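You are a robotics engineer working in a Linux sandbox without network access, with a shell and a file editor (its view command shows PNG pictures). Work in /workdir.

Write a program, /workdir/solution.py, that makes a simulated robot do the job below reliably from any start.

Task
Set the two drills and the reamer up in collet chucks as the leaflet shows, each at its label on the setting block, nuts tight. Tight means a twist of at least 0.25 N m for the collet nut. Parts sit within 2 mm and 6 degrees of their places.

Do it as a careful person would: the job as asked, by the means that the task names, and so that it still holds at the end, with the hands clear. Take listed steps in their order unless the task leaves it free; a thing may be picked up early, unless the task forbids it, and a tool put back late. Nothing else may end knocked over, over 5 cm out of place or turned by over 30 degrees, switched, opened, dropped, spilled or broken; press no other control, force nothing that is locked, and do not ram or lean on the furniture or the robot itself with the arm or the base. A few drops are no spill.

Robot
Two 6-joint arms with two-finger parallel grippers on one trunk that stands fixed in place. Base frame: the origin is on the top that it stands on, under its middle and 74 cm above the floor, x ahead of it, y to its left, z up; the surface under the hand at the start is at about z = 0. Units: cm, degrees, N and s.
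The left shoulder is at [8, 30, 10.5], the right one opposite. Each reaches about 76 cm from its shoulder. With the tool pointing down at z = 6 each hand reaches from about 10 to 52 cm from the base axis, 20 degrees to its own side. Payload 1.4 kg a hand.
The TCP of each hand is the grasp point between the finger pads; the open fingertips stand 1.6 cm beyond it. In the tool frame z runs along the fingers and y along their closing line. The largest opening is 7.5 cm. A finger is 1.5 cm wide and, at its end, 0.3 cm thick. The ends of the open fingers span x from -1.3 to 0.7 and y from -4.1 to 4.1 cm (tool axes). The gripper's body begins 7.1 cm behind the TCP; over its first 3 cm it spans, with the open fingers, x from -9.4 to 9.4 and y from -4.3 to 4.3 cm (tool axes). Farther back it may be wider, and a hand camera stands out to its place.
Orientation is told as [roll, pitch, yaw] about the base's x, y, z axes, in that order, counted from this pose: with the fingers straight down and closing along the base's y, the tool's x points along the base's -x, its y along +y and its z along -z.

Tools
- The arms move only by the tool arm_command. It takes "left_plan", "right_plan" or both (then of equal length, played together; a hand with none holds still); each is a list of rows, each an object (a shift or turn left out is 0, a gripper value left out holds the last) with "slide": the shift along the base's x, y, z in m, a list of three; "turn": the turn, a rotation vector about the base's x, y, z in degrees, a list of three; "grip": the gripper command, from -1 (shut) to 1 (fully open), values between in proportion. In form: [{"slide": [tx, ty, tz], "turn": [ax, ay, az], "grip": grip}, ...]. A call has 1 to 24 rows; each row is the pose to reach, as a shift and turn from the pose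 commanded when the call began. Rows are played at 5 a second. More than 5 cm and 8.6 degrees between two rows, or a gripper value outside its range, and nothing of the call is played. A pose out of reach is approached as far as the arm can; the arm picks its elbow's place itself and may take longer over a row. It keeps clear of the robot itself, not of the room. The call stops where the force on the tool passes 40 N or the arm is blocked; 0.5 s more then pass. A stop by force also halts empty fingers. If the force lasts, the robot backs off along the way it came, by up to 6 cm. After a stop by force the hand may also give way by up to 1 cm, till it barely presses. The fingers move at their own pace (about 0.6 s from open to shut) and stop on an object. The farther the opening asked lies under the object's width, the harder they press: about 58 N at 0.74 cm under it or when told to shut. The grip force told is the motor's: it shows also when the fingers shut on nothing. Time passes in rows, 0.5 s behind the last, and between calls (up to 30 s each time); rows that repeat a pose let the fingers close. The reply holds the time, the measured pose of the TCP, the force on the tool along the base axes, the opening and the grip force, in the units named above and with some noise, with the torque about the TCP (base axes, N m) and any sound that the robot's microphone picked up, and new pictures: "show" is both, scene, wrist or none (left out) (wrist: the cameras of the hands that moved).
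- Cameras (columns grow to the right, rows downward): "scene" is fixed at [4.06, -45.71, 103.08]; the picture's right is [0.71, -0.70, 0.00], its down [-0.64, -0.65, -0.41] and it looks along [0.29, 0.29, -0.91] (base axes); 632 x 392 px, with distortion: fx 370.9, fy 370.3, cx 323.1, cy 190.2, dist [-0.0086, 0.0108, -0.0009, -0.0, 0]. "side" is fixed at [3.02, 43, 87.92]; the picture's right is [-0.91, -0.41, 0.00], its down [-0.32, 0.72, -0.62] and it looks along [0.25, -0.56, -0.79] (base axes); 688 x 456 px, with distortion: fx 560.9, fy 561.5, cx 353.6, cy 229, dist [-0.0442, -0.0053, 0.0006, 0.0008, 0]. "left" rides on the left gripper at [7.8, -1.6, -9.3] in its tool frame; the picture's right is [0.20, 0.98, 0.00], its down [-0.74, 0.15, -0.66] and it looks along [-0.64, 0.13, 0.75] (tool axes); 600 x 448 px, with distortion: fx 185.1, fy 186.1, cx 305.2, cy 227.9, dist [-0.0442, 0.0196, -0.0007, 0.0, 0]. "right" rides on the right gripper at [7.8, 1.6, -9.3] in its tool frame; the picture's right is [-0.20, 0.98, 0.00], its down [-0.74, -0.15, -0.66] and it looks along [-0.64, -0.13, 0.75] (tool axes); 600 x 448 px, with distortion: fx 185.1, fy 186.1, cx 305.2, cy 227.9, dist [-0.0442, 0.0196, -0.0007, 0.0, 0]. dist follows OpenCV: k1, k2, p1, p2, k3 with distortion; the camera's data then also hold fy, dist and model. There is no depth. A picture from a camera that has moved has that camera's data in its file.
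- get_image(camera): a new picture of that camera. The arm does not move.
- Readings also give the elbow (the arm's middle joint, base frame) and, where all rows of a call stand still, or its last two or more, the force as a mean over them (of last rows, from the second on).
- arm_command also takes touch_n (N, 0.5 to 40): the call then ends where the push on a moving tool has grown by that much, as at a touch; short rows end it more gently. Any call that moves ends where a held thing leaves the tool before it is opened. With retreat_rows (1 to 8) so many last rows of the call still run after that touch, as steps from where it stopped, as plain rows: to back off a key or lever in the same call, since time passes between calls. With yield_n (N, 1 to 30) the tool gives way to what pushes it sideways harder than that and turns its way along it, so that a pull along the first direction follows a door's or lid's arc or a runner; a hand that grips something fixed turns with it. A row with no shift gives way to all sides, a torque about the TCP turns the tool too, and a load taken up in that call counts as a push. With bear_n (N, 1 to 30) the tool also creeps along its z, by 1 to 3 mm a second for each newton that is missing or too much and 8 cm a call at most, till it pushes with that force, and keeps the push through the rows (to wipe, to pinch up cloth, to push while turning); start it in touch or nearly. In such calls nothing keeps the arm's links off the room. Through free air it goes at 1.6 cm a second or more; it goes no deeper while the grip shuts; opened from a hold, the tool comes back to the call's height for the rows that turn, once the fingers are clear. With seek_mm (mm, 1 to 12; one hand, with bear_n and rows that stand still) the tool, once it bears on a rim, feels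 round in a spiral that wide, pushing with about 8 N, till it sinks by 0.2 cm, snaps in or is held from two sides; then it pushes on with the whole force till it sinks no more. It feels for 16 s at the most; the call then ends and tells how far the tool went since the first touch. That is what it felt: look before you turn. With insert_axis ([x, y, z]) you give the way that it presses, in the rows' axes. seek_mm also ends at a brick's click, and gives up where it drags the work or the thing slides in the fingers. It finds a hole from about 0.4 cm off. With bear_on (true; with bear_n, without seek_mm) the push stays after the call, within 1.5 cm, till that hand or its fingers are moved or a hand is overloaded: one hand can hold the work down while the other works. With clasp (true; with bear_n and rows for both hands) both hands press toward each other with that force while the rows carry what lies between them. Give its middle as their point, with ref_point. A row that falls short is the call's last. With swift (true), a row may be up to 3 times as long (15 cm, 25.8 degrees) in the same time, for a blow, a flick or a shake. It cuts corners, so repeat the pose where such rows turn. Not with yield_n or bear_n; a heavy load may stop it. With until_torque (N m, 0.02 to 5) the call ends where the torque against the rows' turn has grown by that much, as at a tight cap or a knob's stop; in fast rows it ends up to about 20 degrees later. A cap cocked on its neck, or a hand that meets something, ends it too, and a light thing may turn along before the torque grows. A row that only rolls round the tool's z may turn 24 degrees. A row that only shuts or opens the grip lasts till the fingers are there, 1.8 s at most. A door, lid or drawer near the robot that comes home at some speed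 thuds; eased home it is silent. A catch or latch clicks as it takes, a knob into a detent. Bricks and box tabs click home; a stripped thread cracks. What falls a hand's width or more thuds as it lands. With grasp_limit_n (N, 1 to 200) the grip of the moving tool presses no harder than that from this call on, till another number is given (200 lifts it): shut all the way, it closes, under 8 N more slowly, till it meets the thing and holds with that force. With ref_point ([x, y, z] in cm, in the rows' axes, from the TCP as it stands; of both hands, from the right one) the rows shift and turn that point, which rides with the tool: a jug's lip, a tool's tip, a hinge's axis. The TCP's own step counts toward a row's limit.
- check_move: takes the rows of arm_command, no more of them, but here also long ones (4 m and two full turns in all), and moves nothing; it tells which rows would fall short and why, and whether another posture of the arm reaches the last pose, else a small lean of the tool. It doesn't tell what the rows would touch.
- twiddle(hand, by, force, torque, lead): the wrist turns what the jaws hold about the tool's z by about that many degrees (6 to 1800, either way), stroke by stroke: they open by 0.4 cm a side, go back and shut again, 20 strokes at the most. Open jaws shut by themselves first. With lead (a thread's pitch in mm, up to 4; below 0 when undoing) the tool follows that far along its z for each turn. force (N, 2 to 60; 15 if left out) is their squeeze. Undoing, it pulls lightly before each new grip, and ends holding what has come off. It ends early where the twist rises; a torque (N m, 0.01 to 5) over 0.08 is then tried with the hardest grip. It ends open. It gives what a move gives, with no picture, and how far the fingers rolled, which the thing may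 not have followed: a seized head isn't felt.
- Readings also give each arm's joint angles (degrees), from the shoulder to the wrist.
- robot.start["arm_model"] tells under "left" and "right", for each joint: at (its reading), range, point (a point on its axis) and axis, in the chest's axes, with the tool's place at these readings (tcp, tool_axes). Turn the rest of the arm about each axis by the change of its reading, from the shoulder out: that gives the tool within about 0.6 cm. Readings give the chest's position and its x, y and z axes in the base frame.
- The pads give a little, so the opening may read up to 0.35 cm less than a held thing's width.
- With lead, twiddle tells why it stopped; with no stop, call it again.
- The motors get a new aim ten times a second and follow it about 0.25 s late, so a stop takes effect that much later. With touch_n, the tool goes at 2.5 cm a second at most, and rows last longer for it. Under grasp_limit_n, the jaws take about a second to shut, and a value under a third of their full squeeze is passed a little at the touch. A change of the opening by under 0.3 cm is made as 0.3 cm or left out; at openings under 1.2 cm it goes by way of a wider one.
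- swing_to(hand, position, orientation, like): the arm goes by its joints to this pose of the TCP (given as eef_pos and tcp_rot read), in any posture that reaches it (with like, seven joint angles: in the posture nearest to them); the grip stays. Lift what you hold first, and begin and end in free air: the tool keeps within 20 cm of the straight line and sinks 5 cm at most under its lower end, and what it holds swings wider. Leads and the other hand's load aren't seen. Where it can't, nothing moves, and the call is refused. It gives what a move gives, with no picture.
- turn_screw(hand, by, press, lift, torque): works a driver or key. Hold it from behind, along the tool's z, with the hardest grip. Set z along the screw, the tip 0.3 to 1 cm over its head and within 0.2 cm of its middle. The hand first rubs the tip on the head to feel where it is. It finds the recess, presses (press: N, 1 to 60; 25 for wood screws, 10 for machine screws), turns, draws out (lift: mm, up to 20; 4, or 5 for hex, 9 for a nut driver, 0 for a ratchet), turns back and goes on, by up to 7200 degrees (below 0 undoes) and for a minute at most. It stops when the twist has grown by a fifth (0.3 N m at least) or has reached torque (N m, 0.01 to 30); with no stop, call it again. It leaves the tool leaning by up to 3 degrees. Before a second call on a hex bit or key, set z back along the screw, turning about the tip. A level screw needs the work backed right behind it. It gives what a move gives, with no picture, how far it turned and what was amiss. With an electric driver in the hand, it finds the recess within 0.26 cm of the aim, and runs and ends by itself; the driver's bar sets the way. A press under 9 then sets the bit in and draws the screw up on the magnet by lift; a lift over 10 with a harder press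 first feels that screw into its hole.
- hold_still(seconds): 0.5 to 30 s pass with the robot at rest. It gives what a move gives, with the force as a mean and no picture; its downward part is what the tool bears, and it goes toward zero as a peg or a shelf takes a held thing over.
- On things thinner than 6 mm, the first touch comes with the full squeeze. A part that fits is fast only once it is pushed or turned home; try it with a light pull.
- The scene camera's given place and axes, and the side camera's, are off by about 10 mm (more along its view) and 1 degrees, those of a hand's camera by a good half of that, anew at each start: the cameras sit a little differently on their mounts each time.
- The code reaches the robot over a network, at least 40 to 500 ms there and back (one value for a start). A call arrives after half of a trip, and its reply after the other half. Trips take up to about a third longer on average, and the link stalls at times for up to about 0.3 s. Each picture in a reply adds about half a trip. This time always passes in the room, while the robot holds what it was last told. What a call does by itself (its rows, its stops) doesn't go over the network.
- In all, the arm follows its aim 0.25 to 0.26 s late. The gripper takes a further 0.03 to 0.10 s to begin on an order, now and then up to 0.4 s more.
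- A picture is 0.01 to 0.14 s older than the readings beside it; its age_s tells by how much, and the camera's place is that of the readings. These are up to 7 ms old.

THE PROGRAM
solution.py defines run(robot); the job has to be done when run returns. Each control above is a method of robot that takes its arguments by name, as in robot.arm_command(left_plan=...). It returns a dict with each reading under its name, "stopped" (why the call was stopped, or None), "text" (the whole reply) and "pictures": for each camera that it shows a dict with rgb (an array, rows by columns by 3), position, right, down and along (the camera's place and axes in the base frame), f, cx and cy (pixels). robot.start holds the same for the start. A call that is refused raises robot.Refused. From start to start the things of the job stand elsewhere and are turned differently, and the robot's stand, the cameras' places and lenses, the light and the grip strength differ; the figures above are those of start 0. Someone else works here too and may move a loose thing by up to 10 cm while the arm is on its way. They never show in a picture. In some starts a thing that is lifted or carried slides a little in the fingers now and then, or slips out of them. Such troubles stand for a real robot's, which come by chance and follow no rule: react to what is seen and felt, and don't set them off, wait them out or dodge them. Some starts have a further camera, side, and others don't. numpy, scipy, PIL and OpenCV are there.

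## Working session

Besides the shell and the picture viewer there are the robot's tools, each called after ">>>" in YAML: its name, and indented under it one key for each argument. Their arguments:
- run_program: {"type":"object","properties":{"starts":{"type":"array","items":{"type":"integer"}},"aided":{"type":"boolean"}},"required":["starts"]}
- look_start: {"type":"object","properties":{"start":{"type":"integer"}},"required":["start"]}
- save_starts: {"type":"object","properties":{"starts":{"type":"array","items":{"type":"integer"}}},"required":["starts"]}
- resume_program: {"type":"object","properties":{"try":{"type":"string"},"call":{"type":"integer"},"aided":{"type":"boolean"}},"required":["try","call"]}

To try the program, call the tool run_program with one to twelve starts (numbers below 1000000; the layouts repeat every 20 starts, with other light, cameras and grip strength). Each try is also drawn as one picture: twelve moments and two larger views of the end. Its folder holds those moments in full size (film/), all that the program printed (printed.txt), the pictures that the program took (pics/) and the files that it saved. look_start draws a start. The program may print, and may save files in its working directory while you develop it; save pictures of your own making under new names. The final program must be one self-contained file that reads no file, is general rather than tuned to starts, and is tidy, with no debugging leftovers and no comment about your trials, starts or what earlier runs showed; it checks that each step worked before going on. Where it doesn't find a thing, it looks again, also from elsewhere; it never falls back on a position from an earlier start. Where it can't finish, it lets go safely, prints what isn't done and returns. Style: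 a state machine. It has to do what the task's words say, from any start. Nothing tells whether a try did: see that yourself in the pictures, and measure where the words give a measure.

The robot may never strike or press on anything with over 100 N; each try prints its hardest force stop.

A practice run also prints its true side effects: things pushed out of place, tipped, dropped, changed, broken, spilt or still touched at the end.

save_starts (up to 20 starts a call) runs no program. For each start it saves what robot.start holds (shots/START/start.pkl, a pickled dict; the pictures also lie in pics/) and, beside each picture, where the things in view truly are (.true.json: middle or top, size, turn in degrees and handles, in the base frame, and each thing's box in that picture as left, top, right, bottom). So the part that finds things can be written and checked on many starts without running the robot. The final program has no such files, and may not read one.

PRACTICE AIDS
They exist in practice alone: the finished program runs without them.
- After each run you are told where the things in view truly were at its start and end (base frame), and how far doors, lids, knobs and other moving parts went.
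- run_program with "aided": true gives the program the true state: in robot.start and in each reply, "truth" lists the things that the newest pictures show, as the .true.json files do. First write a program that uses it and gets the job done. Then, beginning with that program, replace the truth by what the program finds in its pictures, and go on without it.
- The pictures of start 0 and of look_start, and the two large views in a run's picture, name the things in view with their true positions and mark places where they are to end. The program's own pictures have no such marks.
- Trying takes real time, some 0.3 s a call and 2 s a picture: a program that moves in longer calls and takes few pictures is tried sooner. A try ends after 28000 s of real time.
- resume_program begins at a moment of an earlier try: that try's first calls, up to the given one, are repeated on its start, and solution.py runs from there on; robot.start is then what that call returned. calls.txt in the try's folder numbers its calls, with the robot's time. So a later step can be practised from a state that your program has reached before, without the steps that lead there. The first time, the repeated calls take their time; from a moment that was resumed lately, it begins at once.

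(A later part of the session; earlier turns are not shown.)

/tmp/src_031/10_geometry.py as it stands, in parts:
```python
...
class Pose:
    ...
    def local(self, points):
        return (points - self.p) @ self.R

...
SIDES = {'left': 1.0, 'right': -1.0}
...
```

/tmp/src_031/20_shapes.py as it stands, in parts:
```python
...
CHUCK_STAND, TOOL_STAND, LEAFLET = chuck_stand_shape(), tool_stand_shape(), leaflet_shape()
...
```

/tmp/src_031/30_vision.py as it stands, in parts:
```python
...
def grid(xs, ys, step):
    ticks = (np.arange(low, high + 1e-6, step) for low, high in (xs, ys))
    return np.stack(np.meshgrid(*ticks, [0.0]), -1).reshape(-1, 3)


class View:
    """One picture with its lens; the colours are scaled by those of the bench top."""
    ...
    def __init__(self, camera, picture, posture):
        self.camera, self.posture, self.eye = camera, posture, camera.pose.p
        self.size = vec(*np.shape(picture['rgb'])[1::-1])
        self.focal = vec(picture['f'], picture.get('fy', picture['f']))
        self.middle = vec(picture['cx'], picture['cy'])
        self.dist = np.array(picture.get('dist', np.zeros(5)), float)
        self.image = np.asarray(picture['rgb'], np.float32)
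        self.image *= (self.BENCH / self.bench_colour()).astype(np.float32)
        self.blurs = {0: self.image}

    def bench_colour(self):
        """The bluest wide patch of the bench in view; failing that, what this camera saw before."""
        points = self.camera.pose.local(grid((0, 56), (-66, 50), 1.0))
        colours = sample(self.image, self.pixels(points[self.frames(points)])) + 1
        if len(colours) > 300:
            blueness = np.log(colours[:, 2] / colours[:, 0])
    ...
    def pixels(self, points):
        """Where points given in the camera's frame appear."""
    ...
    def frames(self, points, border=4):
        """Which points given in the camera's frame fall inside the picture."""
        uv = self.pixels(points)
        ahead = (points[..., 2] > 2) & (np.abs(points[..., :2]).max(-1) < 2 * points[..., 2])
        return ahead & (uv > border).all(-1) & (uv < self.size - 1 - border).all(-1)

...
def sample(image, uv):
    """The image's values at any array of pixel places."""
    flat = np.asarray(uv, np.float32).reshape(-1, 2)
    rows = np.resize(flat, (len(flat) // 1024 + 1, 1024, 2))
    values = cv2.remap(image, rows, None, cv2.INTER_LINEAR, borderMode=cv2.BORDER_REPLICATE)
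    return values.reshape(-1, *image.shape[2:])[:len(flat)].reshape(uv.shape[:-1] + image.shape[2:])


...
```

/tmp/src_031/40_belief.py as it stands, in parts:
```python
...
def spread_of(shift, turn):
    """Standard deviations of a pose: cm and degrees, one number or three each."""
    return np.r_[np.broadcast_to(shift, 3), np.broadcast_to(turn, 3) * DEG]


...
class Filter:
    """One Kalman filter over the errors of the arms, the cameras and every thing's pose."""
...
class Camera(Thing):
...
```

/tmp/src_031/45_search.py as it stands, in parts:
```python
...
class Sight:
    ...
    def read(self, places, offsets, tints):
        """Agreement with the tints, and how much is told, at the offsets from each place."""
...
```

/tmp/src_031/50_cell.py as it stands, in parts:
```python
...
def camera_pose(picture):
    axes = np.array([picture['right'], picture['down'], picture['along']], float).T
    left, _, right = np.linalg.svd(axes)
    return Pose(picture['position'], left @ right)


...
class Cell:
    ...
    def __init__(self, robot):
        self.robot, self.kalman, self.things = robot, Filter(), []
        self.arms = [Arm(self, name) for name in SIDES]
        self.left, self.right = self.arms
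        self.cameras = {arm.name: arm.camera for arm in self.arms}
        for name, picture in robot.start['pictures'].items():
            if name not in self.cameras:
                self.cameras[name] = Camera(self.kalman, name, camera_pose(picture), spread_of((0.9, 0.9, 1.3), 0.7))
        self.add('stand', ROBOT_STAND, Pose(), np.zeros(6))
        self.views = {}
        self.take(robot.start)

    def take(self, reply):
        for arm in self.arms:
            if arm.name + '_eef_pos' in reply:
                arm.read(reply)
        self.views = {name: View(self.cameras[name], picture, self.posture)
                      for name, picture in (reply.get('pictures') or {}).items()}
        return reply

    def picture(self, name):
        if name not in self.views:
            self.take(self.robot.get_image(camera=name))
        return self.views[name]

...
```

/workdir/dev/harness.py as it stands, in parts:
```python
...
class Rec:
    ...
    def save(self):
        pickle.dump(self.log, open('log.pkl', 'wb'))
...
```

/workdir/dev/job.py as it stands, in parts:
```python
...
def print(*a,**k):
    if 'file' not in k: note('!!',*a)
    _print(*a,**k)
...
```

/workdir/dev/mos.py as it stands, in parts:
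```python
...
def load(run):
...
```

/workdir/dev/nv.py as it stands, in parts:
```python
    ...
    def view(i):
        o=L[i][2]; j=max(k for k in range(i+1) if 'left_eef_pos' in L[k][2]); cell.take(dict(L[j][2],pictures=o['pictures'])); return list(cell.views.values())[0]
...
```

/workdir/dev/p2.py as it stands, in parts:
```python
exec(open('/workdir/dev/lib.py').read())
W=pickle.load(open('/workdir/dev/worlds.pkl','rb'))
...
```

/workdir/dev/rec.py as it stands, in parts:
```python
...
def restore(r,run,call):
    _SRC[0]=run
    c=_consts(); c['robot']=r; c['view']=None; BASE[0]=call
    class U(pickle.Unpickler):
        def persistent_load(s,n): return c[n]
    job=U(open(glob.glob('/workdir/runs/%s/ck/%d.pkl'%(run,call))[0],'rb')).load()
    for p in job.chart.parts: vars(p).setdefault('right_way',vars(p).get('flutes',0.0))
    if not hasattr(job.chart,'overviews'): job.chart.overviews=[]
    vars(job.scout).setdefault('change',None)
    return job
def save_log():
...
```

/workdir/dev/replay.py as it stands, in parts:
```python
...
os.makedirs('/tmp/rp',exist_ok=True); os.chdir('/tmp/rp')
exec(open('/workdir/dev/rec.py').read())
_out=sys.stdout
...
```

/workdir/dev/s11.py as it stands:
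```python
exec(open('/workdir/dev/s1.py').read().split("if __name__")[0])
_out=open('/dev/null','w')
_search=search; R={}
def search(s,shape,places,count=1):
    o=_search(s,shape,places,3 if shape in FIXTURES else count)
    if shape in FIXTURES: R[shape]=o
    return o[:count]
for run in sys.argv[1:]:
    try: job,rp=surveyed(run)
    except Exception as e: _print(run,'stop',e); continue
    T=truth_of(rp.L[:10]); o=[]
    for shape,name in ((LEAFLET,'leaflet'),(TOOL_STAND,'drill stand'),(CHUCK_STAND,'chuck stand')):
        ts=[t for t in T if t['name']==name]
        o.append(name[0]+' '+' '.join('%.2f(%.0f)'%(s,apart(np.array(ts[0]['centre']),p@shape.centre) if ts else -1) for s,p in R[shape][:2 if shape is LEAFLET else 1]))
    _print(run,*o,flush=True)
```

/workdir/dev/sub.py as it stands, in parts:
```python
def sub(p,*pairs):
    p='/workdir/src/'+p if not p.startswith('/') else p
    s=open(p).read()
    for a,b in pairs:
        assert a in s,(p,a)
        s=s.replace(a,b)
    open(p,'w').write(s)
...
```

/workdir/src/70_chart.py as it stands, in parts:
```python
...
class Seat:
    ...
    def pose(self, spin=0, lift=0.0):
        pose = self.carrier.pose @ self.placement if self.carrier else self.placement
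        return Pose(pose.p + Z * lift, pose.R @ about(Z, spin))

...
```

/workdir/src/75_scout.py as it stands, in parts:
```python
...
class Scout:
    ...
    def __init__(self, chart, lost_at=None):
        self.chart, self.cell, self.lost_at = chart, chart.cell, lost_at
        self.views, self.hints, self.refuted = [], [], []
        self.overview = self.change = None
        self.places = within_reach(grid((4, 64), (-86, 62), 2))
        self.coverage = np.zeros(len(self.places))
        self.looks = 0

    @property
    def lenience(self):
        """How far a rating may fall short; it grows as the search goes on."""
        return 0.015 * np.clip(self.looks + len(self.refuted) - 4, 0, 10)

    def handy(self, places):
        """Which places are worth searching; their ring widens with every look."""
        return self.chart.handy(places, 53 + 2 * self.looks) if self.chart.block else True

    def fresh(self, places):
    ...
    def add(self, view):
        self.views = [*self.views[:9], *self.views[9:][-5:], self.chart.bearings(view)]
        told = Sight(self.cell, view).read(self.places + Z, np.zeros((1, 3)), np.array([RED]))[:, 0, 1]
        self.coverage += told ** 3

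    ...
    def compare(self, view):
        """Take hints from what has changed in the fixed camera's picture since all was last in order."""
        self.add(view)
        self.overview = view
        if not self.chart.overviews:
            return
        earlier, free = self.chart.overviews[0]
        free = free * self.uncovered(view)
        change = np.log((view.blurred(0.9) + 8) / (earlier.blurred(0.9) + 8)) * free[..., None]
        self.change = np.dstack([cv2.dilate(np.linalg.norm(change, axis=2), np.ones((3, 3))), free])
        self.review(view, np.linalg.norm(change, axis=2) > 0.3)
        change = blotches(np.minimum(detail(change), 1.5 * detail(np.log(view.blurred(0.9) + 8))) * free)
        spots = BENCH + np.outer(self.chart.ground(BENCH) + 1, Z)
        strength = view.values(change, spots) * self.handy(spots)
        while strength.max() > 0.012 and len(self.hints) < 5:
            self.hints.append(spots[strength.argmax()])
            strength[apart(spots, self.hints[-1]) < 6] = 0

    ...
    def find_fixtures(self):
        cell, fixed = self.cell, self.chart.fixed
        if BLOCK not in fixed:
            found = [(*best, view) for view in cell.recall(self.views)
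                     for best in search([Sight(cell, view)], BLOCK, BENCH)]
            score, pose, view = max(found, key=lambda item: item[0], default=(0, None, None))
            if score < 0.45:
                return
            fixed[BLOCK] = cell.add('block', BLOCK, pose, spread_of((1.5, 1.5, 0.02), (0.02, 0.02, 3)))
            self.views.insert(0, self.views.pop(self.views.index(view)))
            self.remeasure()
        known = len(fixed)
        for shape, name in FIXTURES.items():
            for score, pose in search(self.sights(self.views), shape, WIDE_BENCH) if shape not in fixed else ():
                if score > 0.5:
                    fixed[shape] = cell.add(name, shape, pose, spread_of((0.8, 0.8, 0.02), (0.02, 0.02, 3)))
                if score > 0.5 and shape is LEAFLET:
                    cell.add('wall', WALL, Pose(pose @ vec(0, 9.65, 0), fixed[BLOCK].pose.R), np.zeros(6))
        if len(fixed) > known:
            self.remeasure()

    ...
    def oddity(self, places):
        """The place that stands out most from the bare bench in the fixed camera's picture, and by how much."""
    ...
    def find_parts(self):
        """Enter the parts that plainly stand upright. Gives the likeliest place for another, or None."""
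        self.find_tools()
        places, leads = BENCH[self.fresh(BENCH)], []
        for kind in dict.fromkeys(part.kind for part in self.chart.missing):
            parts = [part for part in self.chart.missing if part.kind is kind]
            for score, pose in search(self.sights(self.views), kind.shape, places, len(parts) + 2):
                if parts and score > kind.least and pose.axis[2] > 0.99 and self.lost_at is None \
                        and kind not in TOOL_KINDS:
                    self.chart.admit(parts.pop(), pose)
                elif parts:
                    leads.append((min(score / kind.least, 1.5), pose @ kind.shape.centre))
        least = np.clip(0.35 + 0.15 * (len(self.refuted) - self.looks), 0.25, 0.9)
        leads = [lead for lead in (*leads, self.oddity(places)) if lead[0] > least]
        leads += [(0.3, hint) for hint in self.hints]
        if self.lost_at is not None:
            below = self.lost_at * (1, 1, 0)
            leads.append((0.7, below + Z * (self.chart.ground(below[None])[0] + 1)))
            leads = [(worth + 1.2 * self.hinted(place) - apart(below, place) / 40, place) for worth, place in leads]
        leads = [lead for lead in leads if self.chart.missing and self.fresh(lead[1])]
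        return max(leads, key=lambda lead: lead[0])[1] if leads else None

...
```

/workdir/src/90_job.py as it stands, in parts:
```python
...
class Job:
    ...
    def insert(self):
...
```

View /workdir/v/a.png

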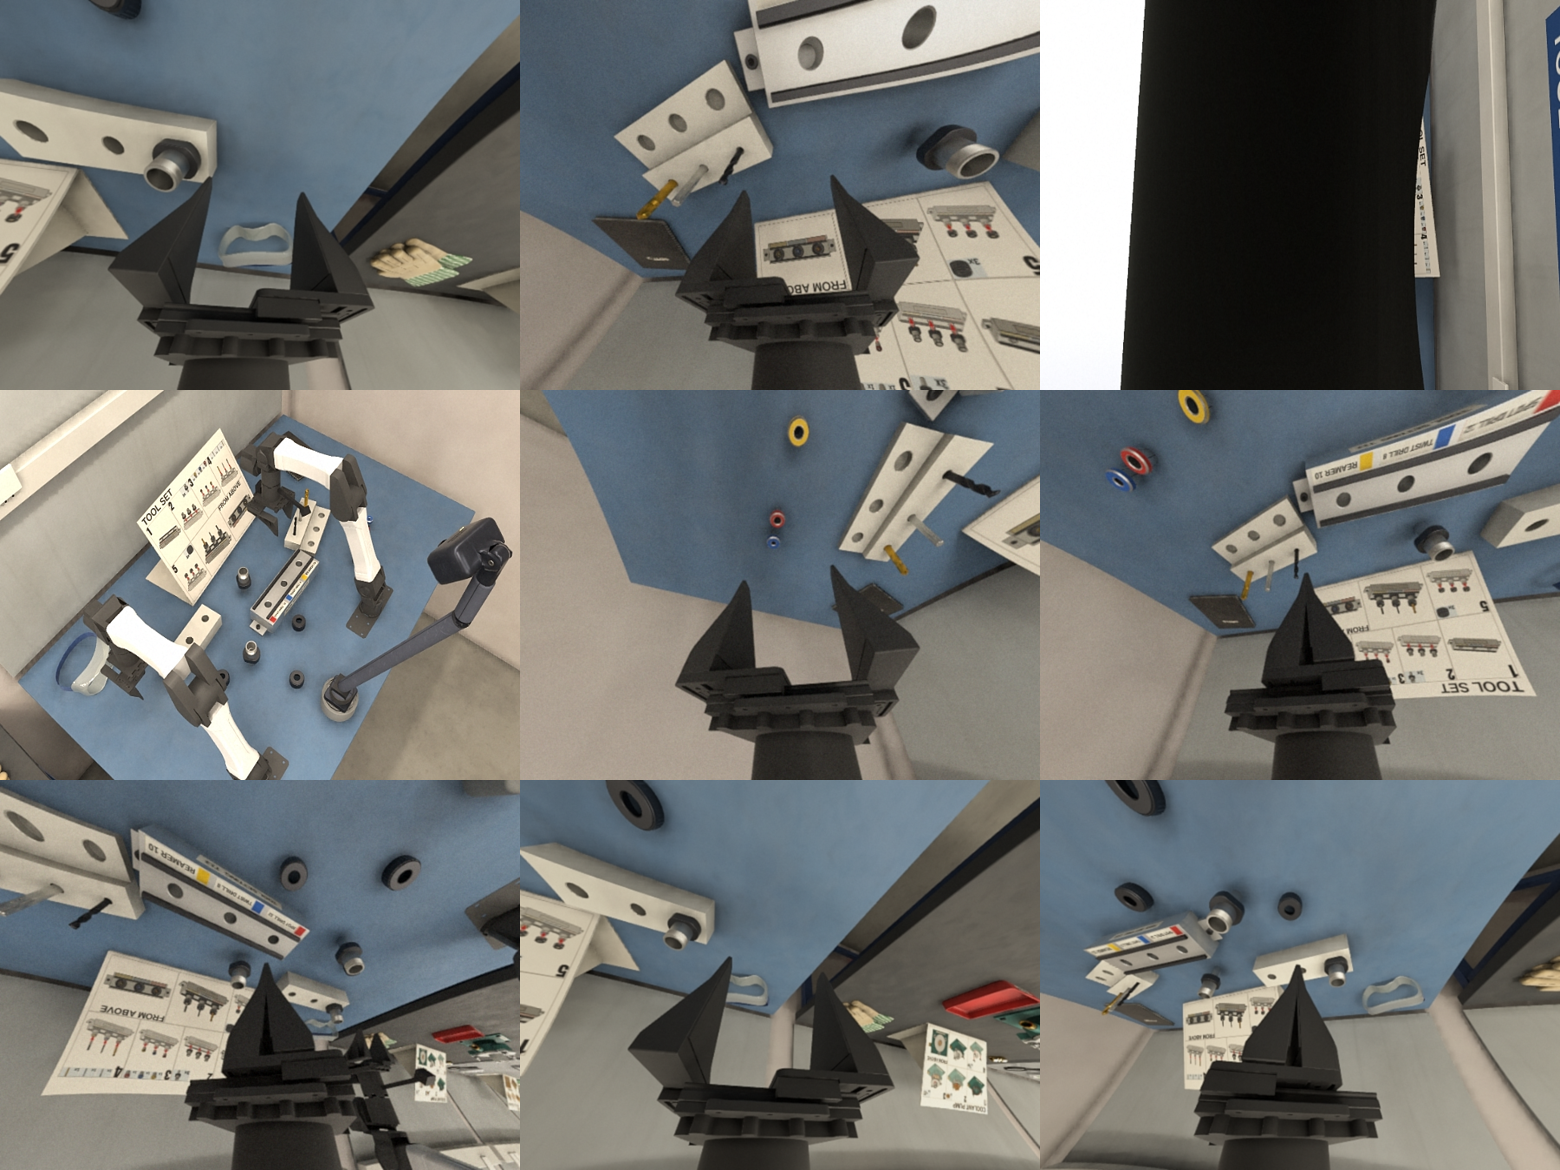

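```bash
cd /workdir; python3 - <<'EOF'
from PIL import Image,ImageDraw
import glob,json,numpy as np,os
seen={}
for f in sorted(glob.glob('runs/*/pics/000_scene.png')+glob.glob('shots/*/pics/000_scene.png')+glob.glob('shots/*/pics/*scene.png')):
    n=f.split('/')[1].split('start')[-1]
    seen.setdefault(int(n),f)
rows=[]
for n,f in sorted(seen.items()):
    a=np.asarray(Image.open(f).convert('RGB'),float)
    d=json.load(open(f[:-4]+'.json'))
    rows.append((round(float((a.max(2)<40).mean()),2),n,np.round(d['position']).tolist(),os.path.exists(f.replace('scene','side')),f))
rows.sort(reverse=True); print(len(rows))
for r in rows[:12]: print(r[:4])
print([r[:4] for r in rows if r[1]%20==11])
print('side share',np.mean([r[3] for r in rows]))
o=Image.new('RGB',(4*390,3*250))
for i,r in enumerate(rows[:12]):
    im=Image.open(r[4]).resize((390,250)); ImageDraw.Draw(im).text((3,3),str(r[1]),fill='red'); o.paste(im,(i%4*390,i//4*250))
o.save('v/a.png')
EOF
cat runs/032_start311/pics/000_scene.json | head -c 600
```

```text
105
(0.55, 311, [28.0, -34.0, 143.0], True)
(0.12, 31, [-8.0, -48.0, 135.0], True)
(0.09, 144, [50.0, -2.0, 108.0], True)
(0.08, 1013, [-6.0, -35.0, 139.0], True)
(0.08, 112, [9.0, -28.0, 111.0], True)
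(0.08, 111, [-10.0, -42.0, 136.0], True)
(0.07, 100, [22.0, 5.0, 109.0], True)
(0.07, 10, [39.0, 9.0, 108.0], True)
(0.06, 313, [0.0, -17.0, 106.0], True)
(0.06, 310, [28.0, 2.0, 111.0], True)
(0.06, 213, [4.0, 10.0, 105.0], True)
(0.06, 101, [-2.0, 12.0, 106.0], True)
[(0.55, 311, [28.0, -34.0, 143.0], True), (0.12, 31, [-8.0, -48.0, 135.0], True), (0.08, 111, [-10.0, -42.0, 136.0], True), (0.02, 11, [8.0, -40.0, 104.0], True)]
side share 1.0
{"position": [28.04, -34.01, 143.42], "right": [1.0, 0.008, 0.0], "down": [0.008, -0.9895, -0.1445], "along": [-0.0012, 0.1445, -0.9895], "f": 486.8, "cx": 323.1, "cy": 190.2, "fy": 486.0, "dist": [-0.0086, 0.0108, -0.0009, -0.0, 0], "model": "radial", "age_s": 0.117}
```

View /workdir/v/a.png

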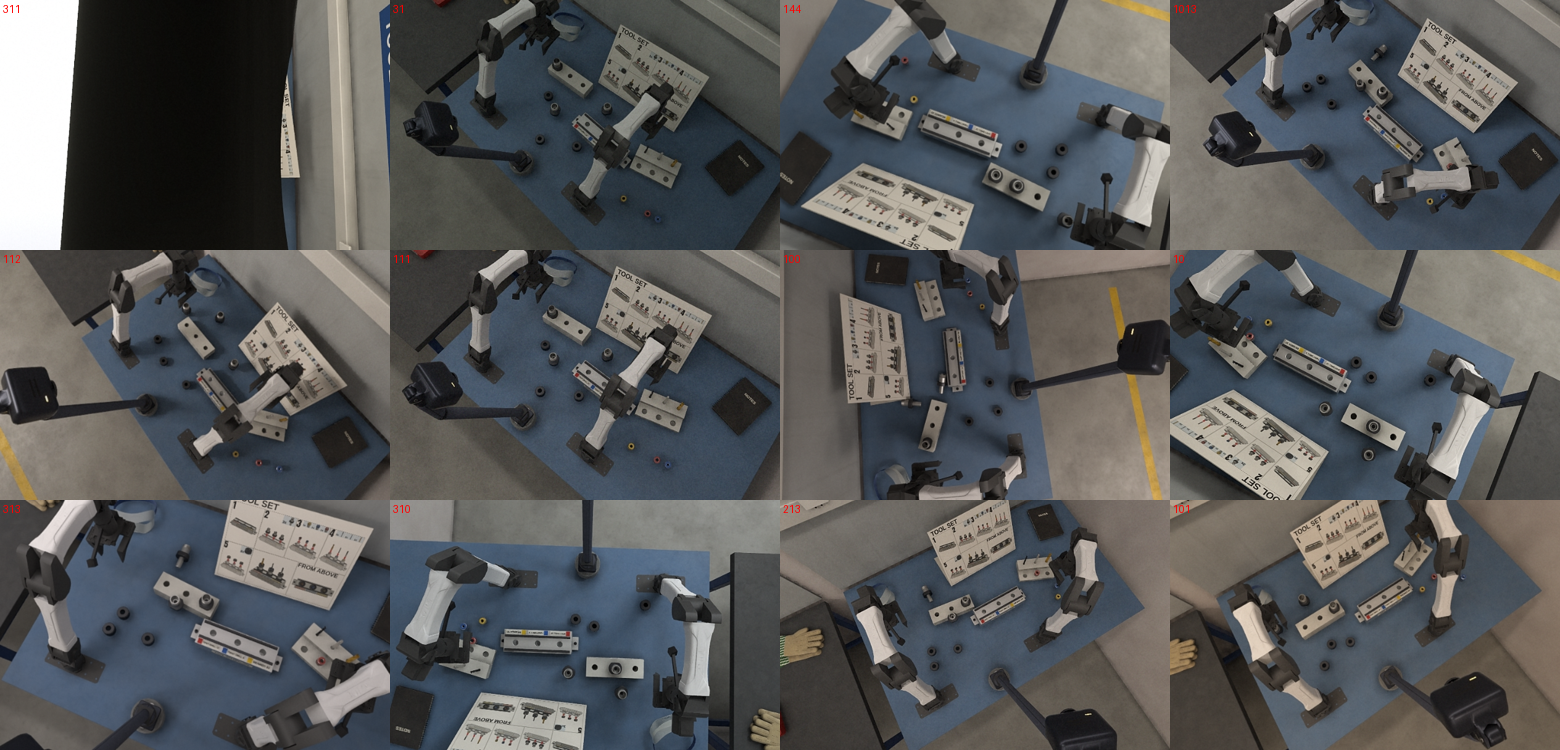

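```bash
cd /workdir; cat > dev/s12.py <<'EOF'
exec(open('/workdir/dev/lib.py').read())
import json
from PIL import Image
seen={}
for f in sorted(_g.glob('/workdir/runs/*/pics/000_scene.png')+_g.glob('/workdir/shots/*/pics/000_scene.png')):
    seen.setdefault(int(f.split('/')[3].split('start')[-1]),f)
rows=[]
for n,f in seen.items():
    o=[]
    for cam in ('scene','side'):
        g=f.replace('scene',cam)
        if not os.path.exists(g): o.append(-1); continue
        d=json.load(open(g[:-4]+'.json')); d['rgb']=np.asarray(Image.open(g).convert('RGB'))
        c=Camera(Filter(),cam,camera_pose(d),spread_of((1,1,1),1)); v=View(c,d,None)
        P=grid((10,50),(-55,35),1.0); col=sample(d['rgb'].astype(np.float32),v.pixels(c.pose.local(P)))+8
        o.append(round(float((v.frames(c.pose.local(P))&(np.log(col[:,2]/col[:,0])>0.12)).mean()),2))
    rows.append((*o,n))
rows.sort(); print(rows[:8],rows[-2:]); rows.sort(key=lambda r:r[1]); print(rows[:8],rows[-2:])
import collections
print(collections.Counter(tuple(pickle.load(open(f,'rb'))[0][2].get('pictures',{})) for f in _g.glob('/workdir/runs/0[23]*/log.pkl')))
EOF
python3 dev/s12.py; grep -n "'scene'\|overview" src/*.py | cut -c1-150
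```

```text
[(0.0, 0.58, 311), (0.57, 0.63, 14), (0.59, 0.53, 317), (0.59, 0.6, 217), (0.59, 0.68, 316), (0.6, 0.59, 114), (0.6, 0.63, 16), (0.6, 0.64, 314)] [(0.8, 0.6, 209), (0.83, 0.68, 7)]
[(0.7, 0.42, 108), (0.69, 0.52, 22), (0.59, 0.53, 317), (0.62, 0.54, 116), (0.7, 0.54, 17), (0.66, 0.56, 19), (0.66, 0.56, 35), (0.68, 0.56, 111)] [(0.74, 0.76, 183), (0.71, 0.78, 102)]
Counter({('scene', 'right', 'left', 'side'): 64, (): 2})
src/70_chart.py:54:        self.fixed, self.overviews = {}, []
src/75_scout.py:28:        self.overview = self.change = None
src/75_scout.py:63:        self.overview = view
src/75_scout.py:64:        if not self.chart.overviews:
src/75_scout.py:66:        earlier, free = self.chart.overviews[0]
src/75_scout.py:92:        points, camera = part.pose @ part.shape.cloud, self.overview.camera
src/75_scout.py:93:        change, free = self.overview.values(self.change, points).T
src/75_scout.py:94:        free *= self.overview.frames(camera.pose.local(points))
src/75_scout.py:100:        for view in self.cell.recall([self.overview]) if not self.chart.missing else ():
src/75_scout.py:101:            self.chart.overviews.append((view, self.uncovered(view)))
src/75_scout.py:155:        for view in self.cell.recall([self.overview]):
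src/90_job.py:74:        self.scout.compare(cell.picture('scene'))
src/90_job.py:381:            self.setbacks, self.planner.shunned, chart.overviews = 0, [], chart.overviews[-1:]
src/90_job.py:435:        self.scout.compare(cell.picture('scene'))
```

```bash
cd /workdir; python3 - <<'EOF'
import sys; sys.path.insert(0,'dev')
from sub import *
sub('30_vision.py',
('''        self.image *= (self.BENCH / self.bench_colour()).astype(np.float32)
        self.blurs = {0: self.image}

    def bench_colour(self):
        """The bluest wide patch of the bench in view; failing that, what this camera saw before."""
        points = self.camera.pose.local(grid((0, 56), (-66, 50), 1.0))
        colours = sample(self.image, self.pixels(points[self.frames(points)])) + 1
''','''        points = camera.pose.local(grid((0, 56), (-66, 50), 1.0))
        colours = sample(self.image, self.pixels(points[self.frames(points)])) + 1
        self.bench_share = (colours[:, 2] > 1.13 * colours[:, 0] + 1).sum() / len(points)
        self.image *= (self.BENCH / self.bench_colour(colours)).astype(np.float32)
        self.blurs = {0: self.image}

    def bench_colour(self, colours):
        """The bluest wide patch of the bench in view; failing that, what this camera saw before."""
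'''))
sub('50_cell.py',
('''        self.views = {}
        self.take(robot.start)
''','''        self.views = {}
        self.take(robot.start)
        shares = {name: view.bench_share for name, view in self.views.items() if name not in SIDES}
        self.overseer = max(shares, key=lambda name: shares[name] * (1.5 if name == 'scene' else 1))
'''),
('''    @property
    def posture(self):''','''    def overview(self):
        """A picture from the fixed camera that has the freest view of the bench."""
        return self.picture(self.overseer)

    @property
    def posture(self):'''))
s=open('src/90_job.py').read().replace("cell.picture('scene')","cell.overview()"); open('src/90_job.py','w').write(s)
sub('75_scout.py',
('''since all was last in order."""
        self.add(view)
''','''since all was last in order."""
        if view.bench_share < 0.15:
            return
        self.add(view)
'''),
("if not self.chart.missing else ():\n            self.chart.overviews","if self.overview and not self.chart.missing else ():\n            self.chart.overviews"),
("""        leads = [lead for lead in (*leads, self.oddity(places)) if lead[0] > least]
""","""        leads += [self.oddity(places)] if self.overview else []
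        leads = [lead for lead in leads if lead[0] > least]
"""))
s=open('dev/rec.py').read().replace("    vars(job.scout).setdefault('change',None)\n","    vars(job.scout).setdefault('change',None); vars(job.cell).setdefault('overseer','scene')\n"); open('dev/rec.py','w').write(s)
s=open('dev/s12.py').read().replace("o.append(round(float((v.frames(c.pose.local(P))&(np.log(col[:,2]/col[:,0])>0.12)).mean()),2))","o.append(round(float(v.bench_share),2))").replace("import collections","print(sorted((round(r[0]*1.5/r[1],2),r[2]) for r in rows)[:6])\nimport collections"); open('dev/s12.py','w').write(s)
s=open('dev/s11.py').read().replace("[:2 if shape is LEAFLET else 1]","[:3]"); open('dev/s11.py','w').write(s)
EOF
python3 dev/s12.py; python3 dev/s11.py 032_start311 032_start314 024_start114 025_start144 029_start213 023_start106 029_start218 2>&1 | cut -c1-150; W=150 dev/brief.sh 029_start218 9 30; grep '^\[9\]\|^\[1[0-3]\]' runs/029_start218/notes.txt | cut -c1-130 | head -24
```

```text
[(0.0, 0.56, 311), (0.53, 0.48, 1002), (0.54, 0.53, 5), (0.54, 0.6, 36), (0.54, 0.65, 27), (0.55, 0.58, 150), (0.56, 0.52, 17), (0.56, 0.58, 16)] [(0.71, 0.71, 11), (0.72, 0.61, 218)]
[(0.59, 0.38, 22), (0.61, 0.39, 108), (0.58, 0.45, 317), (0.67, 0.46, 23), (0.71, 0.46, 3), (0.68, 0.47, 111), (0.53, 0.48, 1002), (0.61, 0.49, 29)] [(0.71, 0.71, 11), (0.67, 0.73, 119)]
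[(0.0, 311), (1.25, 27), (1.3, 34), (1.34, 101), (1.35, 36), (1.35, 183)]
Counter({('scene', 'right', 'left', 'side'): 64, (): 2})
survey: 'side'
032_start311 l 0.70(1) 0.62(9) 0.51(10) d 0.86(1) 0.59(6) 0.49(10) c 0.71(0) 0.60(8) 0.43(12)
032_start314 l 0.82(1) 0.58(12) 0.51(7) d 0.75(1) 0.48(6) 0.43(51) c 0.60(1) 0.43(5) 0.23(7)
024_start114 l 0.80(0) 0.61(12) 0.42(13) d 0.78(1) 0.49(6) 0.42(12) c 0.59(1) 0.40(5) 0.19(12)
025_start144 l 0.85(1) 0.59(8) 0.46(10) d 0.87(1) 0.43(3) 0.36(56) c 0.61(0) 0.26(5) 0.26(6)
029_start213 l 0.78(1) 0.53(8) 0.53(10) d 0.84(1) 0.46(4) 0.40(52) c 0.64(1) 0.26(5) 0.25(4)
023_start106 l 0.79(1) 0.50(8) 0.41(10) d 0.85(0) 0.44(6) 0.42(4) c 0.65(0) 0.28(5) 0.10(26)
029_start218 l 0.82(0) 0.51(10) 0.50(9) d 0.86(1) 0.55(61) 0.45(57) c 0.70(1) 0.18(13) 0.11(32)
[9] hints []
[9] == SEARCH t=25
[9] == CHOOSE t=25
[9] plan right chuck [42.35 4.75 4.5] yaw 60.0 tilt 0.0 T [0.15 -0.55 0.5] yaw -126.0 tilt 3 -> 2 pitch 25 tilt 25
[9] == APPROACH t=25
[11] track r chuck [42.83 4.91 4.51] yaw 58.9 tilt 5.4 T [-0.33 -0.71 0.49] yaw -126.0 tilt 3 sup 0.47 len 373 off 3.4
[11] resemblance chuck 0.58
[11] == GRASP t=47
[12] track r chuck [42.17 4.54 4.42] yaw 56.5 tilt 5.2 T [0.33 -0.34 0.58] yaw -126.0 tilt 3 sup 0.69 len 449 off 4.0
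[12] resemblance chuck 0.47
[13] play p [42.36 4.59 7.73] w 5.26 F [-0.83 -1.07 -0.04] T [-0.03 -0.03 -0.02]
[14] grip p [42.29 4.58 7.62] w 0.0 F [0.83 0.88 0.3] T [-0.03 0.01 -0.01]
[14] !! grasp: the chuck is not between the fingers
[14] == RECOVER t=53
[17] grip p [42.25 4.49 7.56] w 1.2 F [-0.96 -0.84 -0.26] T [0. 0.03 0.]
[21] hints [array([48.8, -4.4, 1.]), array([62. , -3.8, 1.]), array([54.8, -6.2, 1.]), array([53. , 0.4, 1.]), array([60.8, 5.2, 1.])]
[21] == SEARCH t=66
[21] == INSPECT t=66
[22] peer [48.8 -3.23 2.3] from [34.59 -13.18 17.3]
[25] peer [48.8 -3.23 2.3] from [33.85 7.76 18.22]
[25] examine [48.8 -3.23 2.3] 2 0.28 chuck [48.8 -2.93 2.1] tilt 90
[25] accept chuck [48.81 -2.94 2.02] yaw 98.9 tilt 89.1 T [-0.31 -0.76 0.08] yaw 98.0 tilt 90 0.0
[25] == SEARCH t=85
[25] == CHOOSE t=85
[25] plan right chuck [37.92 15.55 5.11] yaw -17.9 tilt 0.0 T [0.18 -0.65 -0.01] yaw -92.0 tilt 0 -> 2 pitch 35 tilt 35
[25] == APPROACH t=85
[29] track r chuck [37.95 15.67 5.11] yaw -22.4 tilt 0.4 T [0.15 -0.77 -0.01] yaw -92.0 tilt 0 sup 0.60 len 333 off 1.3
[29] resemblance chuck 0.58
[29] == GRASP t=110
[30] track r chuck [37.95 15.67 5.12] yaw -90.7 tilt 0.6 T [0.15 -0.77 -0.02] yaw -92.0 tilt 0 sup 0.73 len 413 off 1.6
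[30] resemblance chuck 0.4
[9]   hints []
[9] == SEARCH t=25 cpu=5
[9]     block [ 30.35 -17.41   2.77] yaw -89.1 tilt 0.0 
[9]     leaflet [ 64.61 -18.84  13.25] yaw -84.0 tilt 0.0 
[9]     wall [ 74.45 -17.83  25.  ] yaw -89.2 tilt 0.0 
[9]     tool stand [ 41.61 -42.86   1.71] yaw -61.6 tilt 0.0 
[9]     chuck stand [37.84 15.49  2.32] yaw 89.2 tilt 0.0 true-est [ 0.26 -0.59 -0.02] yaw -92.0 tilt 0
[9]     spot drill [ 47.19 -46.88   5.56] yaw -0.0 tilt 0.0 true-est [-0.59 -0.82  0.14] yaw -62.0 tilt 0
[9]     twist drill [ 41.29 -35.98   5.56] yaw -0.0 tilt 0.0 true-est [-0.49 -0.72  0.14] yaw -62.0 tilt 0
[9]     reamer [ 44.24 -41.43   5.56] yaw -0.0 tilt 0.0 true-est [-0.54 -0.77  0.14] yaw -62.0 tilt 0
[9]     chuck [42.35  4.75  4.5 ] yaw 60.0 tilt 0.0 true-est [ 0.15 -0.55  0.5 ] yaw -126.0 tilt 3
[9]     chuck [51.8  18.25  4.5 ] yaw 18.0 tilt 0.0 true-est [ 0.6  -0.85  0.  ] yaw -114.0 tilt 0
[9]     chuck [37.84 15.49  5.12] yaw -18.0 tilt 0.0 true-est [ 0.26 -0.59 -0.02] yaw -92.0 tilt 0
[9]     large collet [ 12.5  -50.     1.75] yaw 0.0 tilt 0.0 true-est [-0.7  -0.3   0.05] yaw -144.0 tilt 0
[9]     small collet [ 29.6  -56.9    1.75] yaw 0.0 tilt 0.0 true-est [-1.   -0.6   0.05] yaw 14.0 tilt 0
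[9]     medium collet [ 16.55 -26.6    1.75] yaw 0.0 tilt 0.0 true-est [-0.35 -0.4   0.05] yaw -14.0 tilt 0
[9]     nut [28.1  24.25  1.25] yaw 0.0 tilt 0.0 true-est [ 0.4  -0.15  0.05] yaw 18.0 tilt 0
[9]     nut [17.9  11.35  1.25] yaw 0.0 tilt 0.0 true-est [ 0.1  -0.15  0.05] yaw 106.0 tilt 0
[9]     nut [ 18.65 -11.3    1.25] yaw 0.0 tilt 0.0 true-est [-0.25 -0.6   0.05] yaw -28.0 tilt 0
[9] == CHOOSE t=25 cpu=18
[9]    plan right chuck [42.35  4.75  4.5 ] yaw 60.0 tilt 0.0 true-est [ 0.15 -0.55  0.5 ] yaw -126.0 tilt 3 -> 2 pitch 25 tilt 25
[9] == APPROACH t=25 cpu=19
[11]   track r chuck [42.83  4.91  4.51] yaw 58.9 tilt 5.4 true-est [-0.33 -0.71  0.49] yaw -126.0 tilt 3 sup 0.47 len 373 off 3.4
[11]   resemblance chuck 0.58
```

```bash
cd /workdir; python3 - <<'EOF'
import sys; sys.path.insert(0,'dev')
from sub import *
sub('75_scout.py',
("""                if score > 0.5:
                    fixed[shape] = cell.add(name, shape, pose, spread_of((0.8, 0.8, 0.02), (0.02, 0.02, 3)))
                if score > 0.5 and shape is LEAFLET:
""","""                if score > 0.4:
                    fixed[shape] = cell.add(name, shape, pose, spread_of((0.8, 0.8, 0.02), (0.02, 0.02, 3)))
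                if score > 0.4 and shape is LEAFLET:
"""))
EOF
awk 'length>120{print FILENAME": "FNR}' src/*.py; rm -rf /tmp/src_033; cp -r src /tmp/src_033; dev/build.sh job.py "LIMIT=lambda job: last()['time']>3000 or job.setbacks>=10" "DROP=0.25" "SEED=7"
```

```text
(no output)
```

>>> run_program:
  starts: [311,322,324,326,333,336]
  aided: true

```text
start 311: the program ran to its end; ended at 2056 s after 578 calls; force stops 0; side effects: none; picture: runs/033_start311/film.png
truly, at the start (base frame, cm): collet chuck middle [42.5, 20.5, 5.1], turned -86.0 degrees; spot drill middle [42.2, -47.9, 5.7], turned -75.0 degrees; collet chuck middle [26.0, 5.5, 4.5], turned 25.0 degrees; small collet middle [21.3, -56.6, 1.8], turned -89.0 degrees; twist drill middle [38.9, -36.0, 5.7], turned -75.0 degrees; collet chuck middle [41.8, -11.4, 4.5], turned 145.0 degrees; reamer middle [40.5, -41.9, 5.7], turned -75.0 degrees; collet nut middle [29.9, 14.4, 1.3], turned 66.0 degrees; collet nut middle [12.6, 2.1, 1.3], turned 8.0 degrees; collet nut middle [21.3, -12.0, 1.3], turned 91.0 degrees; drill stand middle [37.7, -42.7, 1.7], turned -75.0 degrees; chuck stand middle [43.1, 12.8, 2.3], turned -86.0 degrees; safety goggles middle [64.0, 35.0, 3.7], turned -70.0 degrees; leaflet middle [63.2, -17.5, 13.3], turned -84.0 degrees
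truly, at the end (base frame, cm): collet chuck middle [31.0, -9.5, 5.3], turned 88.0 degrees; large collet middle [31.0, -9.5, 9.2], turned 125.0 degrees; spot drill middle [31.0, -9.5, 11.7], turned -6.0 degrees; collet chuck middle [31.0, -26.5, 5.3], turned 88.0 degrees; twist drill middle [31.0, -18.0, 11.7], turned -34.0 degrees; collet chuck middle [31.0, -18.0, 5.3], turned 88.0 degrees; reamer middle [31.0, -26.5, 11.7], turned -67.0 degrees; collet nut middle [31.0, -26.5, 10.0], turned -20.0 degrees; collet nut middle [31.0, -9.5, 10.0], turned -18.0 degrees; collet nut middle [31.0, -18.0, 10.0], turned 62.0 degrees; drill stand middle [37.7, -42.7, 1.7], turned -75.0 degrees
carry: the chuck has slipped out of the fingers
carry: the chuck has slipped out of the fingers
choose: no chuck has been found
carry: the large collet has slipped out of the fingers
carry: the large collet has slipped out of the fingers
carry: the nut has slipped out of the fingers
approach: the nut is not where it was

start 322: the program ran to its end; ended at 1456 s after 577 calls; force stops 0; side effects: none; picture: runs/033_start322/film.png
truly, at the start (base frame, cm): collet chuck middle [32.3, 14.4, 4.5], turned -1.0 degrees; large collet middle [55.5, -52.0, 1.8], turned 28.0 degrees; spot drill middle [71.7, -26.0, 5.7], turned -32.0 degrees; collet chuck middle [24.5, 4.5, 5.1], turned -39.0 degrees; small collet middle [58.0, -39.8, 1.8], turned -7.0 degrees; twist drill middle [61.2, -19.5, 5.7], turned -32.0 degrees; collet chuck middle [37.1, 7.5, 4.5], turned -135.0 degrees; medium collet middle [51.7, -46.5, 1.8], turned -126.0 degrees; reamer middle [66.4, -22.7, 5.7], turned -32.0 degrees; collet nut middle [9.8, 14.1, 1.3], turned 23.0 degrees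; collet nut middle [17.3, -14.4, 1.3], turned -158.0 degrees; collet nut middle [20.6, -4.9, 1.3], turned -159.0 degrees; safety goggles middle [27.6, 41.7, 3.7], turned -25.0 degrees; drill stand middle [64.9, -25.3, 1.7], turned -32.0 degrees; chuck stand middle [24.5, 4.5, 2.3], turned -39.0 degrees; leaflet middle [65.1, 3.9, 13.3], turned -46.0 degrees
truly, at the end (base frame, cm): collet chuck middle [47.8, -25.1, 5.3], turned -47.0 degrees; large collet middle [35.7, -13.1, 9.2], turned 87.0 degrees; spot drill middle [35.7, -13.1, 11.7], turned 179.0 degrees; collet chuck middle [41.7, -19.1, 5.3], turned 134.0 degrees; small collet middle [41.8, -19.1, 9.2], turned -152.0 degrees; twist drill middle [41.8, -19.1, 11.7], turned -16.0 degrees; collet chuck middle [35.7, -13.1, 5.3], turned -47.0 degrees; medium collet middle [47.8, -25.1, 9.2], turned -107.0 degrees; reamer middle [47.8, -25.1, 11.7], turned -74.0 degrees; collet nut middle [41.7, -19.1, 10.0], turned -88.0 degrees; collet nut middle [35.7, -13.1, 10.0], turned 116.0 degrees; collet nut middle [47.8, -25.1, 10.0], turned 121.0 degrees; safety goggles middle [27.6, 41.7, 3.7], turned -25.0 degrees
carry: the chuck has slipped out of the fingers
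carry: the chuck has slipped out of the fingers
carry: the small collet has slipped out of the fingers
carry: the spot drill has slipped out of the fingers
insert: the right arm cannot reach along its way
insert: the spot drill does not go in
carry: the nut has slipped out of the fingers
approach: the nut is not where it was

start 324: the program ran to its end; ended at 1127 s after 358 calls; force stops 0; side effects: none; picture: runs/033_start324/film.png
truly, at the start (base frame, cm): collet chuck middle [44.9, 24.7, 4.5], turned 87.0 degrees; large collet middle [11.7, -47.6, 1.8], turned 165.0 degrees; spot drill middle [37.0, -53.2, 5.7], turned -90.0 degrees; collet chuck middle [40.3, 6.4, 5.1], turned -95.0 degrees; small collet middle [29.2, -60.4, 1.8], turned -87.0 degrees; twist drill middle [37.0, -40.8, 5.7], turned -90.0 degrees; collet chuck middle [39.6, -1.3, 5.1], turned -95.0 degrees; medium collet middle [24.4, -38.2, 1.8], turned 105.0 degrees; reamer middle [37.0, -47.0, 5.7], turned -90.0 degrees; collet nut middle [31.2, 17.3, 1.3], turned -118.0 degrees; collet nut middle [22.5, 18.0, 1.3], turned 98.0 degrees; collet nut middle [26.5, 4.0, 1.3], turned 129.0 degrees; drill stand middle [34.0, -47.0, 1.7], turned -90.0 degrees; safety goggles middle [64.0, 35.0, 3.7], turned -70.0 degrees; chuck stand middle [40.3, 6.4, 2.3], turned -95.0 degrees; leaflet middle [60.6, -25.7, 13.3], turned -89.0 degrees
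truly, at the end (base frame, cm): collet chuck middle [31.0, -9.5, 5.3], turned 88.0 degrees; large collet middle [31.0, -9.5, 9.2], turned -52.0 degrees; spot drill middle [31.0, -9.5, 11.7], turned -52.0 degrees; collet chuck middle [31.0, -18.0, 5.3], turned -92.0 degrees; small collet middle [31.0, -18.0, 9.2], turned 6.0 degrees; twist drill middle [31.0, -18.0, 11.7], turned -41.0 degrees; collet chuck middle [31.0, -26.5, 5.3], turned -92.0 degrees; medium collet middle [31.0, -26.5, 9.2], turned 135.0 degrees; reamer middle [31.0, -26.5, 11.7], turned -74.0 degrees; collet nut middle [31.0, -9.5, 10.0], turned -153.0 degrees; collet nut middle [31.0, -18.0, 10.0], turned 37.0 degrees; collet nut middle [31.0, -26.5, 10.0], turned -82.0 degrees; drill stand middle [34.0, -47.0, 1.7], turned -90.0 degrees
carry: the spot drill has slipped out of the fingers
carry: the nut has slipped out of the fingers

start 326: the program ran to its end; ended at 996 s after 346 calls; force stops 0; side effects: none; picture: runs/033_start326/film.png
truly, at the start (base frame, cm): collet chuck middle [36.5, 5.7, 4.5], turned 62.0 degrees; large collet middle [27.6, -60.2, 1.8], turned 174.0 degrees; spot drill middle [41.3, -57.5, 5.7], turned -113.0 degrees; collet chuck middle [46.6, 4.0, 5.1], turned -92.0 degrees; small collet middle [20.4, -62.6, 1.8], turned -20.0 degrees; twist drill middle [46.1, -46.1, 5.7], turned -113.0 degrees; collet chuck middle [46.3, -3.7, 5.1], turned -92.0 degrees; medium collet middle [19.7, -32.2, 1.8], turned 136.0 degrees; reamer middle [43.7, -51.8, 5.7], turned -113.0 degrees; collet nut middle [16.3, 19.7, 1.3], turned 11.0 degrees; collet nut middle [14.7, -4.0, 1.3], turned -156.0 degrees; collet nut middle [29.6, -8.6,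 1.3], turned -83.0 degrees; safety goggles middle [64.0, 25.0, 3.7], turned -70.0 degrees; drill stand middle [40.9, -50.6, 1.7], turned -113.0 degrees; leaflet middle [65.3, -31.1, 13.3], turned -91.0 degrees; chuck stand middle [46.6, 4.0, 2.3], turned -92.0 degrees
truly, at the end (base frame, cm): collet chuck middle [31.0, -28.0, 5.3], turned 88.0 degrees; large collet middle [31.0, -19.5, 9.2], turned -104.0 degrees; spot drill middle [31.0, -19.5, 11.7], turned -47.0 degrees; collet chuck middle [31.0, -19.5, 5.3], turned -92.0 degrees; small collet middle [31.0, -28.0, 9.2], turned 42.0 degrees; twist drill middle [31.0, -28.0, 11.7], turned -83.0 degrees; collet chuck middle [31.0, -36.5, 5.3], turned -92.0 degrees; medium collet middle [31.0, -36.5, 9.2], turned 164.0 degrees; reamer middle [31.0, -36.5, 11.7], turned -100.0 degrees; collet nut middle [31.0, -28.0, 10.0], turned -83.0 degrees; collet nut middle [31.0, -36.5, 10.0], turned 93.0 degrees; collet nut middle [31.0, -19.5, 10.0], turned -129.0 degrees; drill stand middle [40.9, -50.6, 1.7], turned -113.0 degrees
carry: the chuck has slipped out of the fingers

start 333: the program ran to its end; ended at 1299 s after 419 calls; force stops 0; side effects: none; picture: runs/033_start333/film.png
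truly, at the start (base frame, cm): collet chuck middle [53.8, 11.2, 2.1], turned 90.0 degrees; large collet middle [35.7, -44.9, 2.2], turned -112.0 degrees; spot drill middle [38.9, -53.0, 5.7], turned -112.0 degrees; collet chuck middle [35.6, 5.6, 5.0], turned -96.0 degrees; small collet middle [24.6, -50.4, 1.8], turned 42.0 degrees; twist drill middle [43.6, -41.5, 5.7], turned -112.0 degrees; collet chuck middle [39.5, -3.7, 5.1], turned -96.0 degrees; medium collet middle [19.4, -47.4, 1.8], turned -124.0 degrees; reamer middle [41.2, -47.2, 5.7], turned -112.0 degrees; collet nut middle [20.2, 24.1, 1.3], turned -101.0 degrees; collet nut middle [27.0, 22.1, 1.3], turned 32.0 degrees; collet nut middle [21.9, 10.4, 1.3], turned -166.0 degrees; drill stand middle [38.4, -46.1, 1.7], turned -112.0 degrees; safety goggles middle [64.0, 35.0, 3.7], turned -70.0 degrees; chuck stand middle [40.3, 4.0, 2.3], turned -96.0 degrees; notebook middle [61.0, -68.0, 0.7], turned -102.0 degrees
truly, at the end (base frame, cm): collet chuck middle [31.0, -9.5, 5.3], turned -92.0 degrees; large collet middle [31.0, -9.5, 9.2], turned -22.0 degrees; spot drill middle [31.0, -9.5, 11.7], turned -32.0 degrees; collet chuck middle [31.0, -26.5, 5.3], turned -92.0 degrees; small collet middle [31.0, -18.0, 9.2], turned 113.0 degrees; twist drill middle [31.0, -18.0, 11.7], turned -71.0 degrees; collet chuck middle [31.0, -18.0, 5.3], turned -92.0 degrees; reamer middle [31.0, -26.5, 11.7], turned -78.0 degrees; collet nut middle [31.0, -26.5, 10.0], turned 164.0 degrees; collet nut middle [31.0, -18.0, 10.0], turned -30.0 degrees; collet nut middle [31.0, -9.5, 10.0], turned -166.0 degrees; drill stand middle [38.4, -46.1, 1.7], turned -112.0 degrees
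carry: the chuck has slipped out of the fingers
carry: the small collet has slipped out of the fingers
lift: the large collet has slipped out of the fingers
carry: the large collet has slipped out of the fingers
carry: the nut has slipped out of the fingers

start 336: the program ran to its end; ended at 1159 s after 404 calls; force stops 0; side effects: none; picture: runs/033_start336/film.png
truly, at the start (base frame, cm): collet chuck middle [36.7, 40.2, 4.5], turned 177.0 degrees; large collet middle [23.3, -35.3, 1.8], turned -62.0 degrees; spot drill middle [46.4, -39.9, 5.7], turned -79.0 degrees; collet chuck middle [49.5, 20.6, 4.5], turned -163.0 degrees; small collet middle [23.4, -44.0, 1.8], turned -139.0 degrees; twist drill middle [44.1, -27.7, 5.7], turned -79.0 degrees; collet chuck middle [44.9, 8.5, 4.5], turned -180.0 degrees; medium collet middle [21.1, -24.6, 1.8], turned 116.0 degrees; reamer middle [45.2, -33.8, 5.7], turned -79.0 degrees; collet nut middle [29.3, 29.9, 1.3], turned -89.0 degrees; collet nut middle [18.1, 15.3, 1.3], turned -144.0 degrees; collet nut middle [15.8, 6.0, 1.3], turned -117.0 degrees; chuck stand middle [39.0, 22.0, 2.3], turned -90.0 degrees; drill stand middle [42.3, -34.4, 1.7], turned -79.0 degrees; leaflet middle [62.6, -16.7, 13.3], turned -94.0 degrees; safety goggles middle [64.0, 45.0, 3.7], turned -70.0 degrees
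truly, at the end (base frame, cm): collet chuck middle [31.0, -16.5, 5.3], turned 88.0 degrees; large collet middle [31.0, 0.5, 9.2], turned 37.0 degrees; spot drill middle [31.0, 0.5, 11.7], turned -13.0 degrees; collet chuck middle [31.0, -8.0, 5.3], turned 88.0 degrees; small collet middle [31.0, -8.0, 9.2], turned -51.0 degrees; twist drill middle [31.0, -8.0, 11.7], turned -37.0 degrees; collet chuck middle [31.0, 0.5, 5.3], turned 88.0 degrees; medium collet middle [31.0, -16.5, 9.2], turned 44.0 degrees; reamer middle [31.0, -16.5, 11.7], turned -51.0 degrees; collet nut middle [31.0, -8.0, 10.0], turned 154.0 degrees; collet nut middle [31.0, 0.5, 10.0], turned 88.0 degrees; collet nut middle [31.0, -16.5, 10.0], turned 180.0 degrees; drill stand middle [42.3, -34.4, 1.7], turned -79.0 degrees; chuck stand middle [39.0, 22.0, 2.3], turned -90.0 degrees
carry: the medium collet has slipped out of the fingers
release: the medium collet is not where it was
carry: the nut has slipped out of the fingers
```

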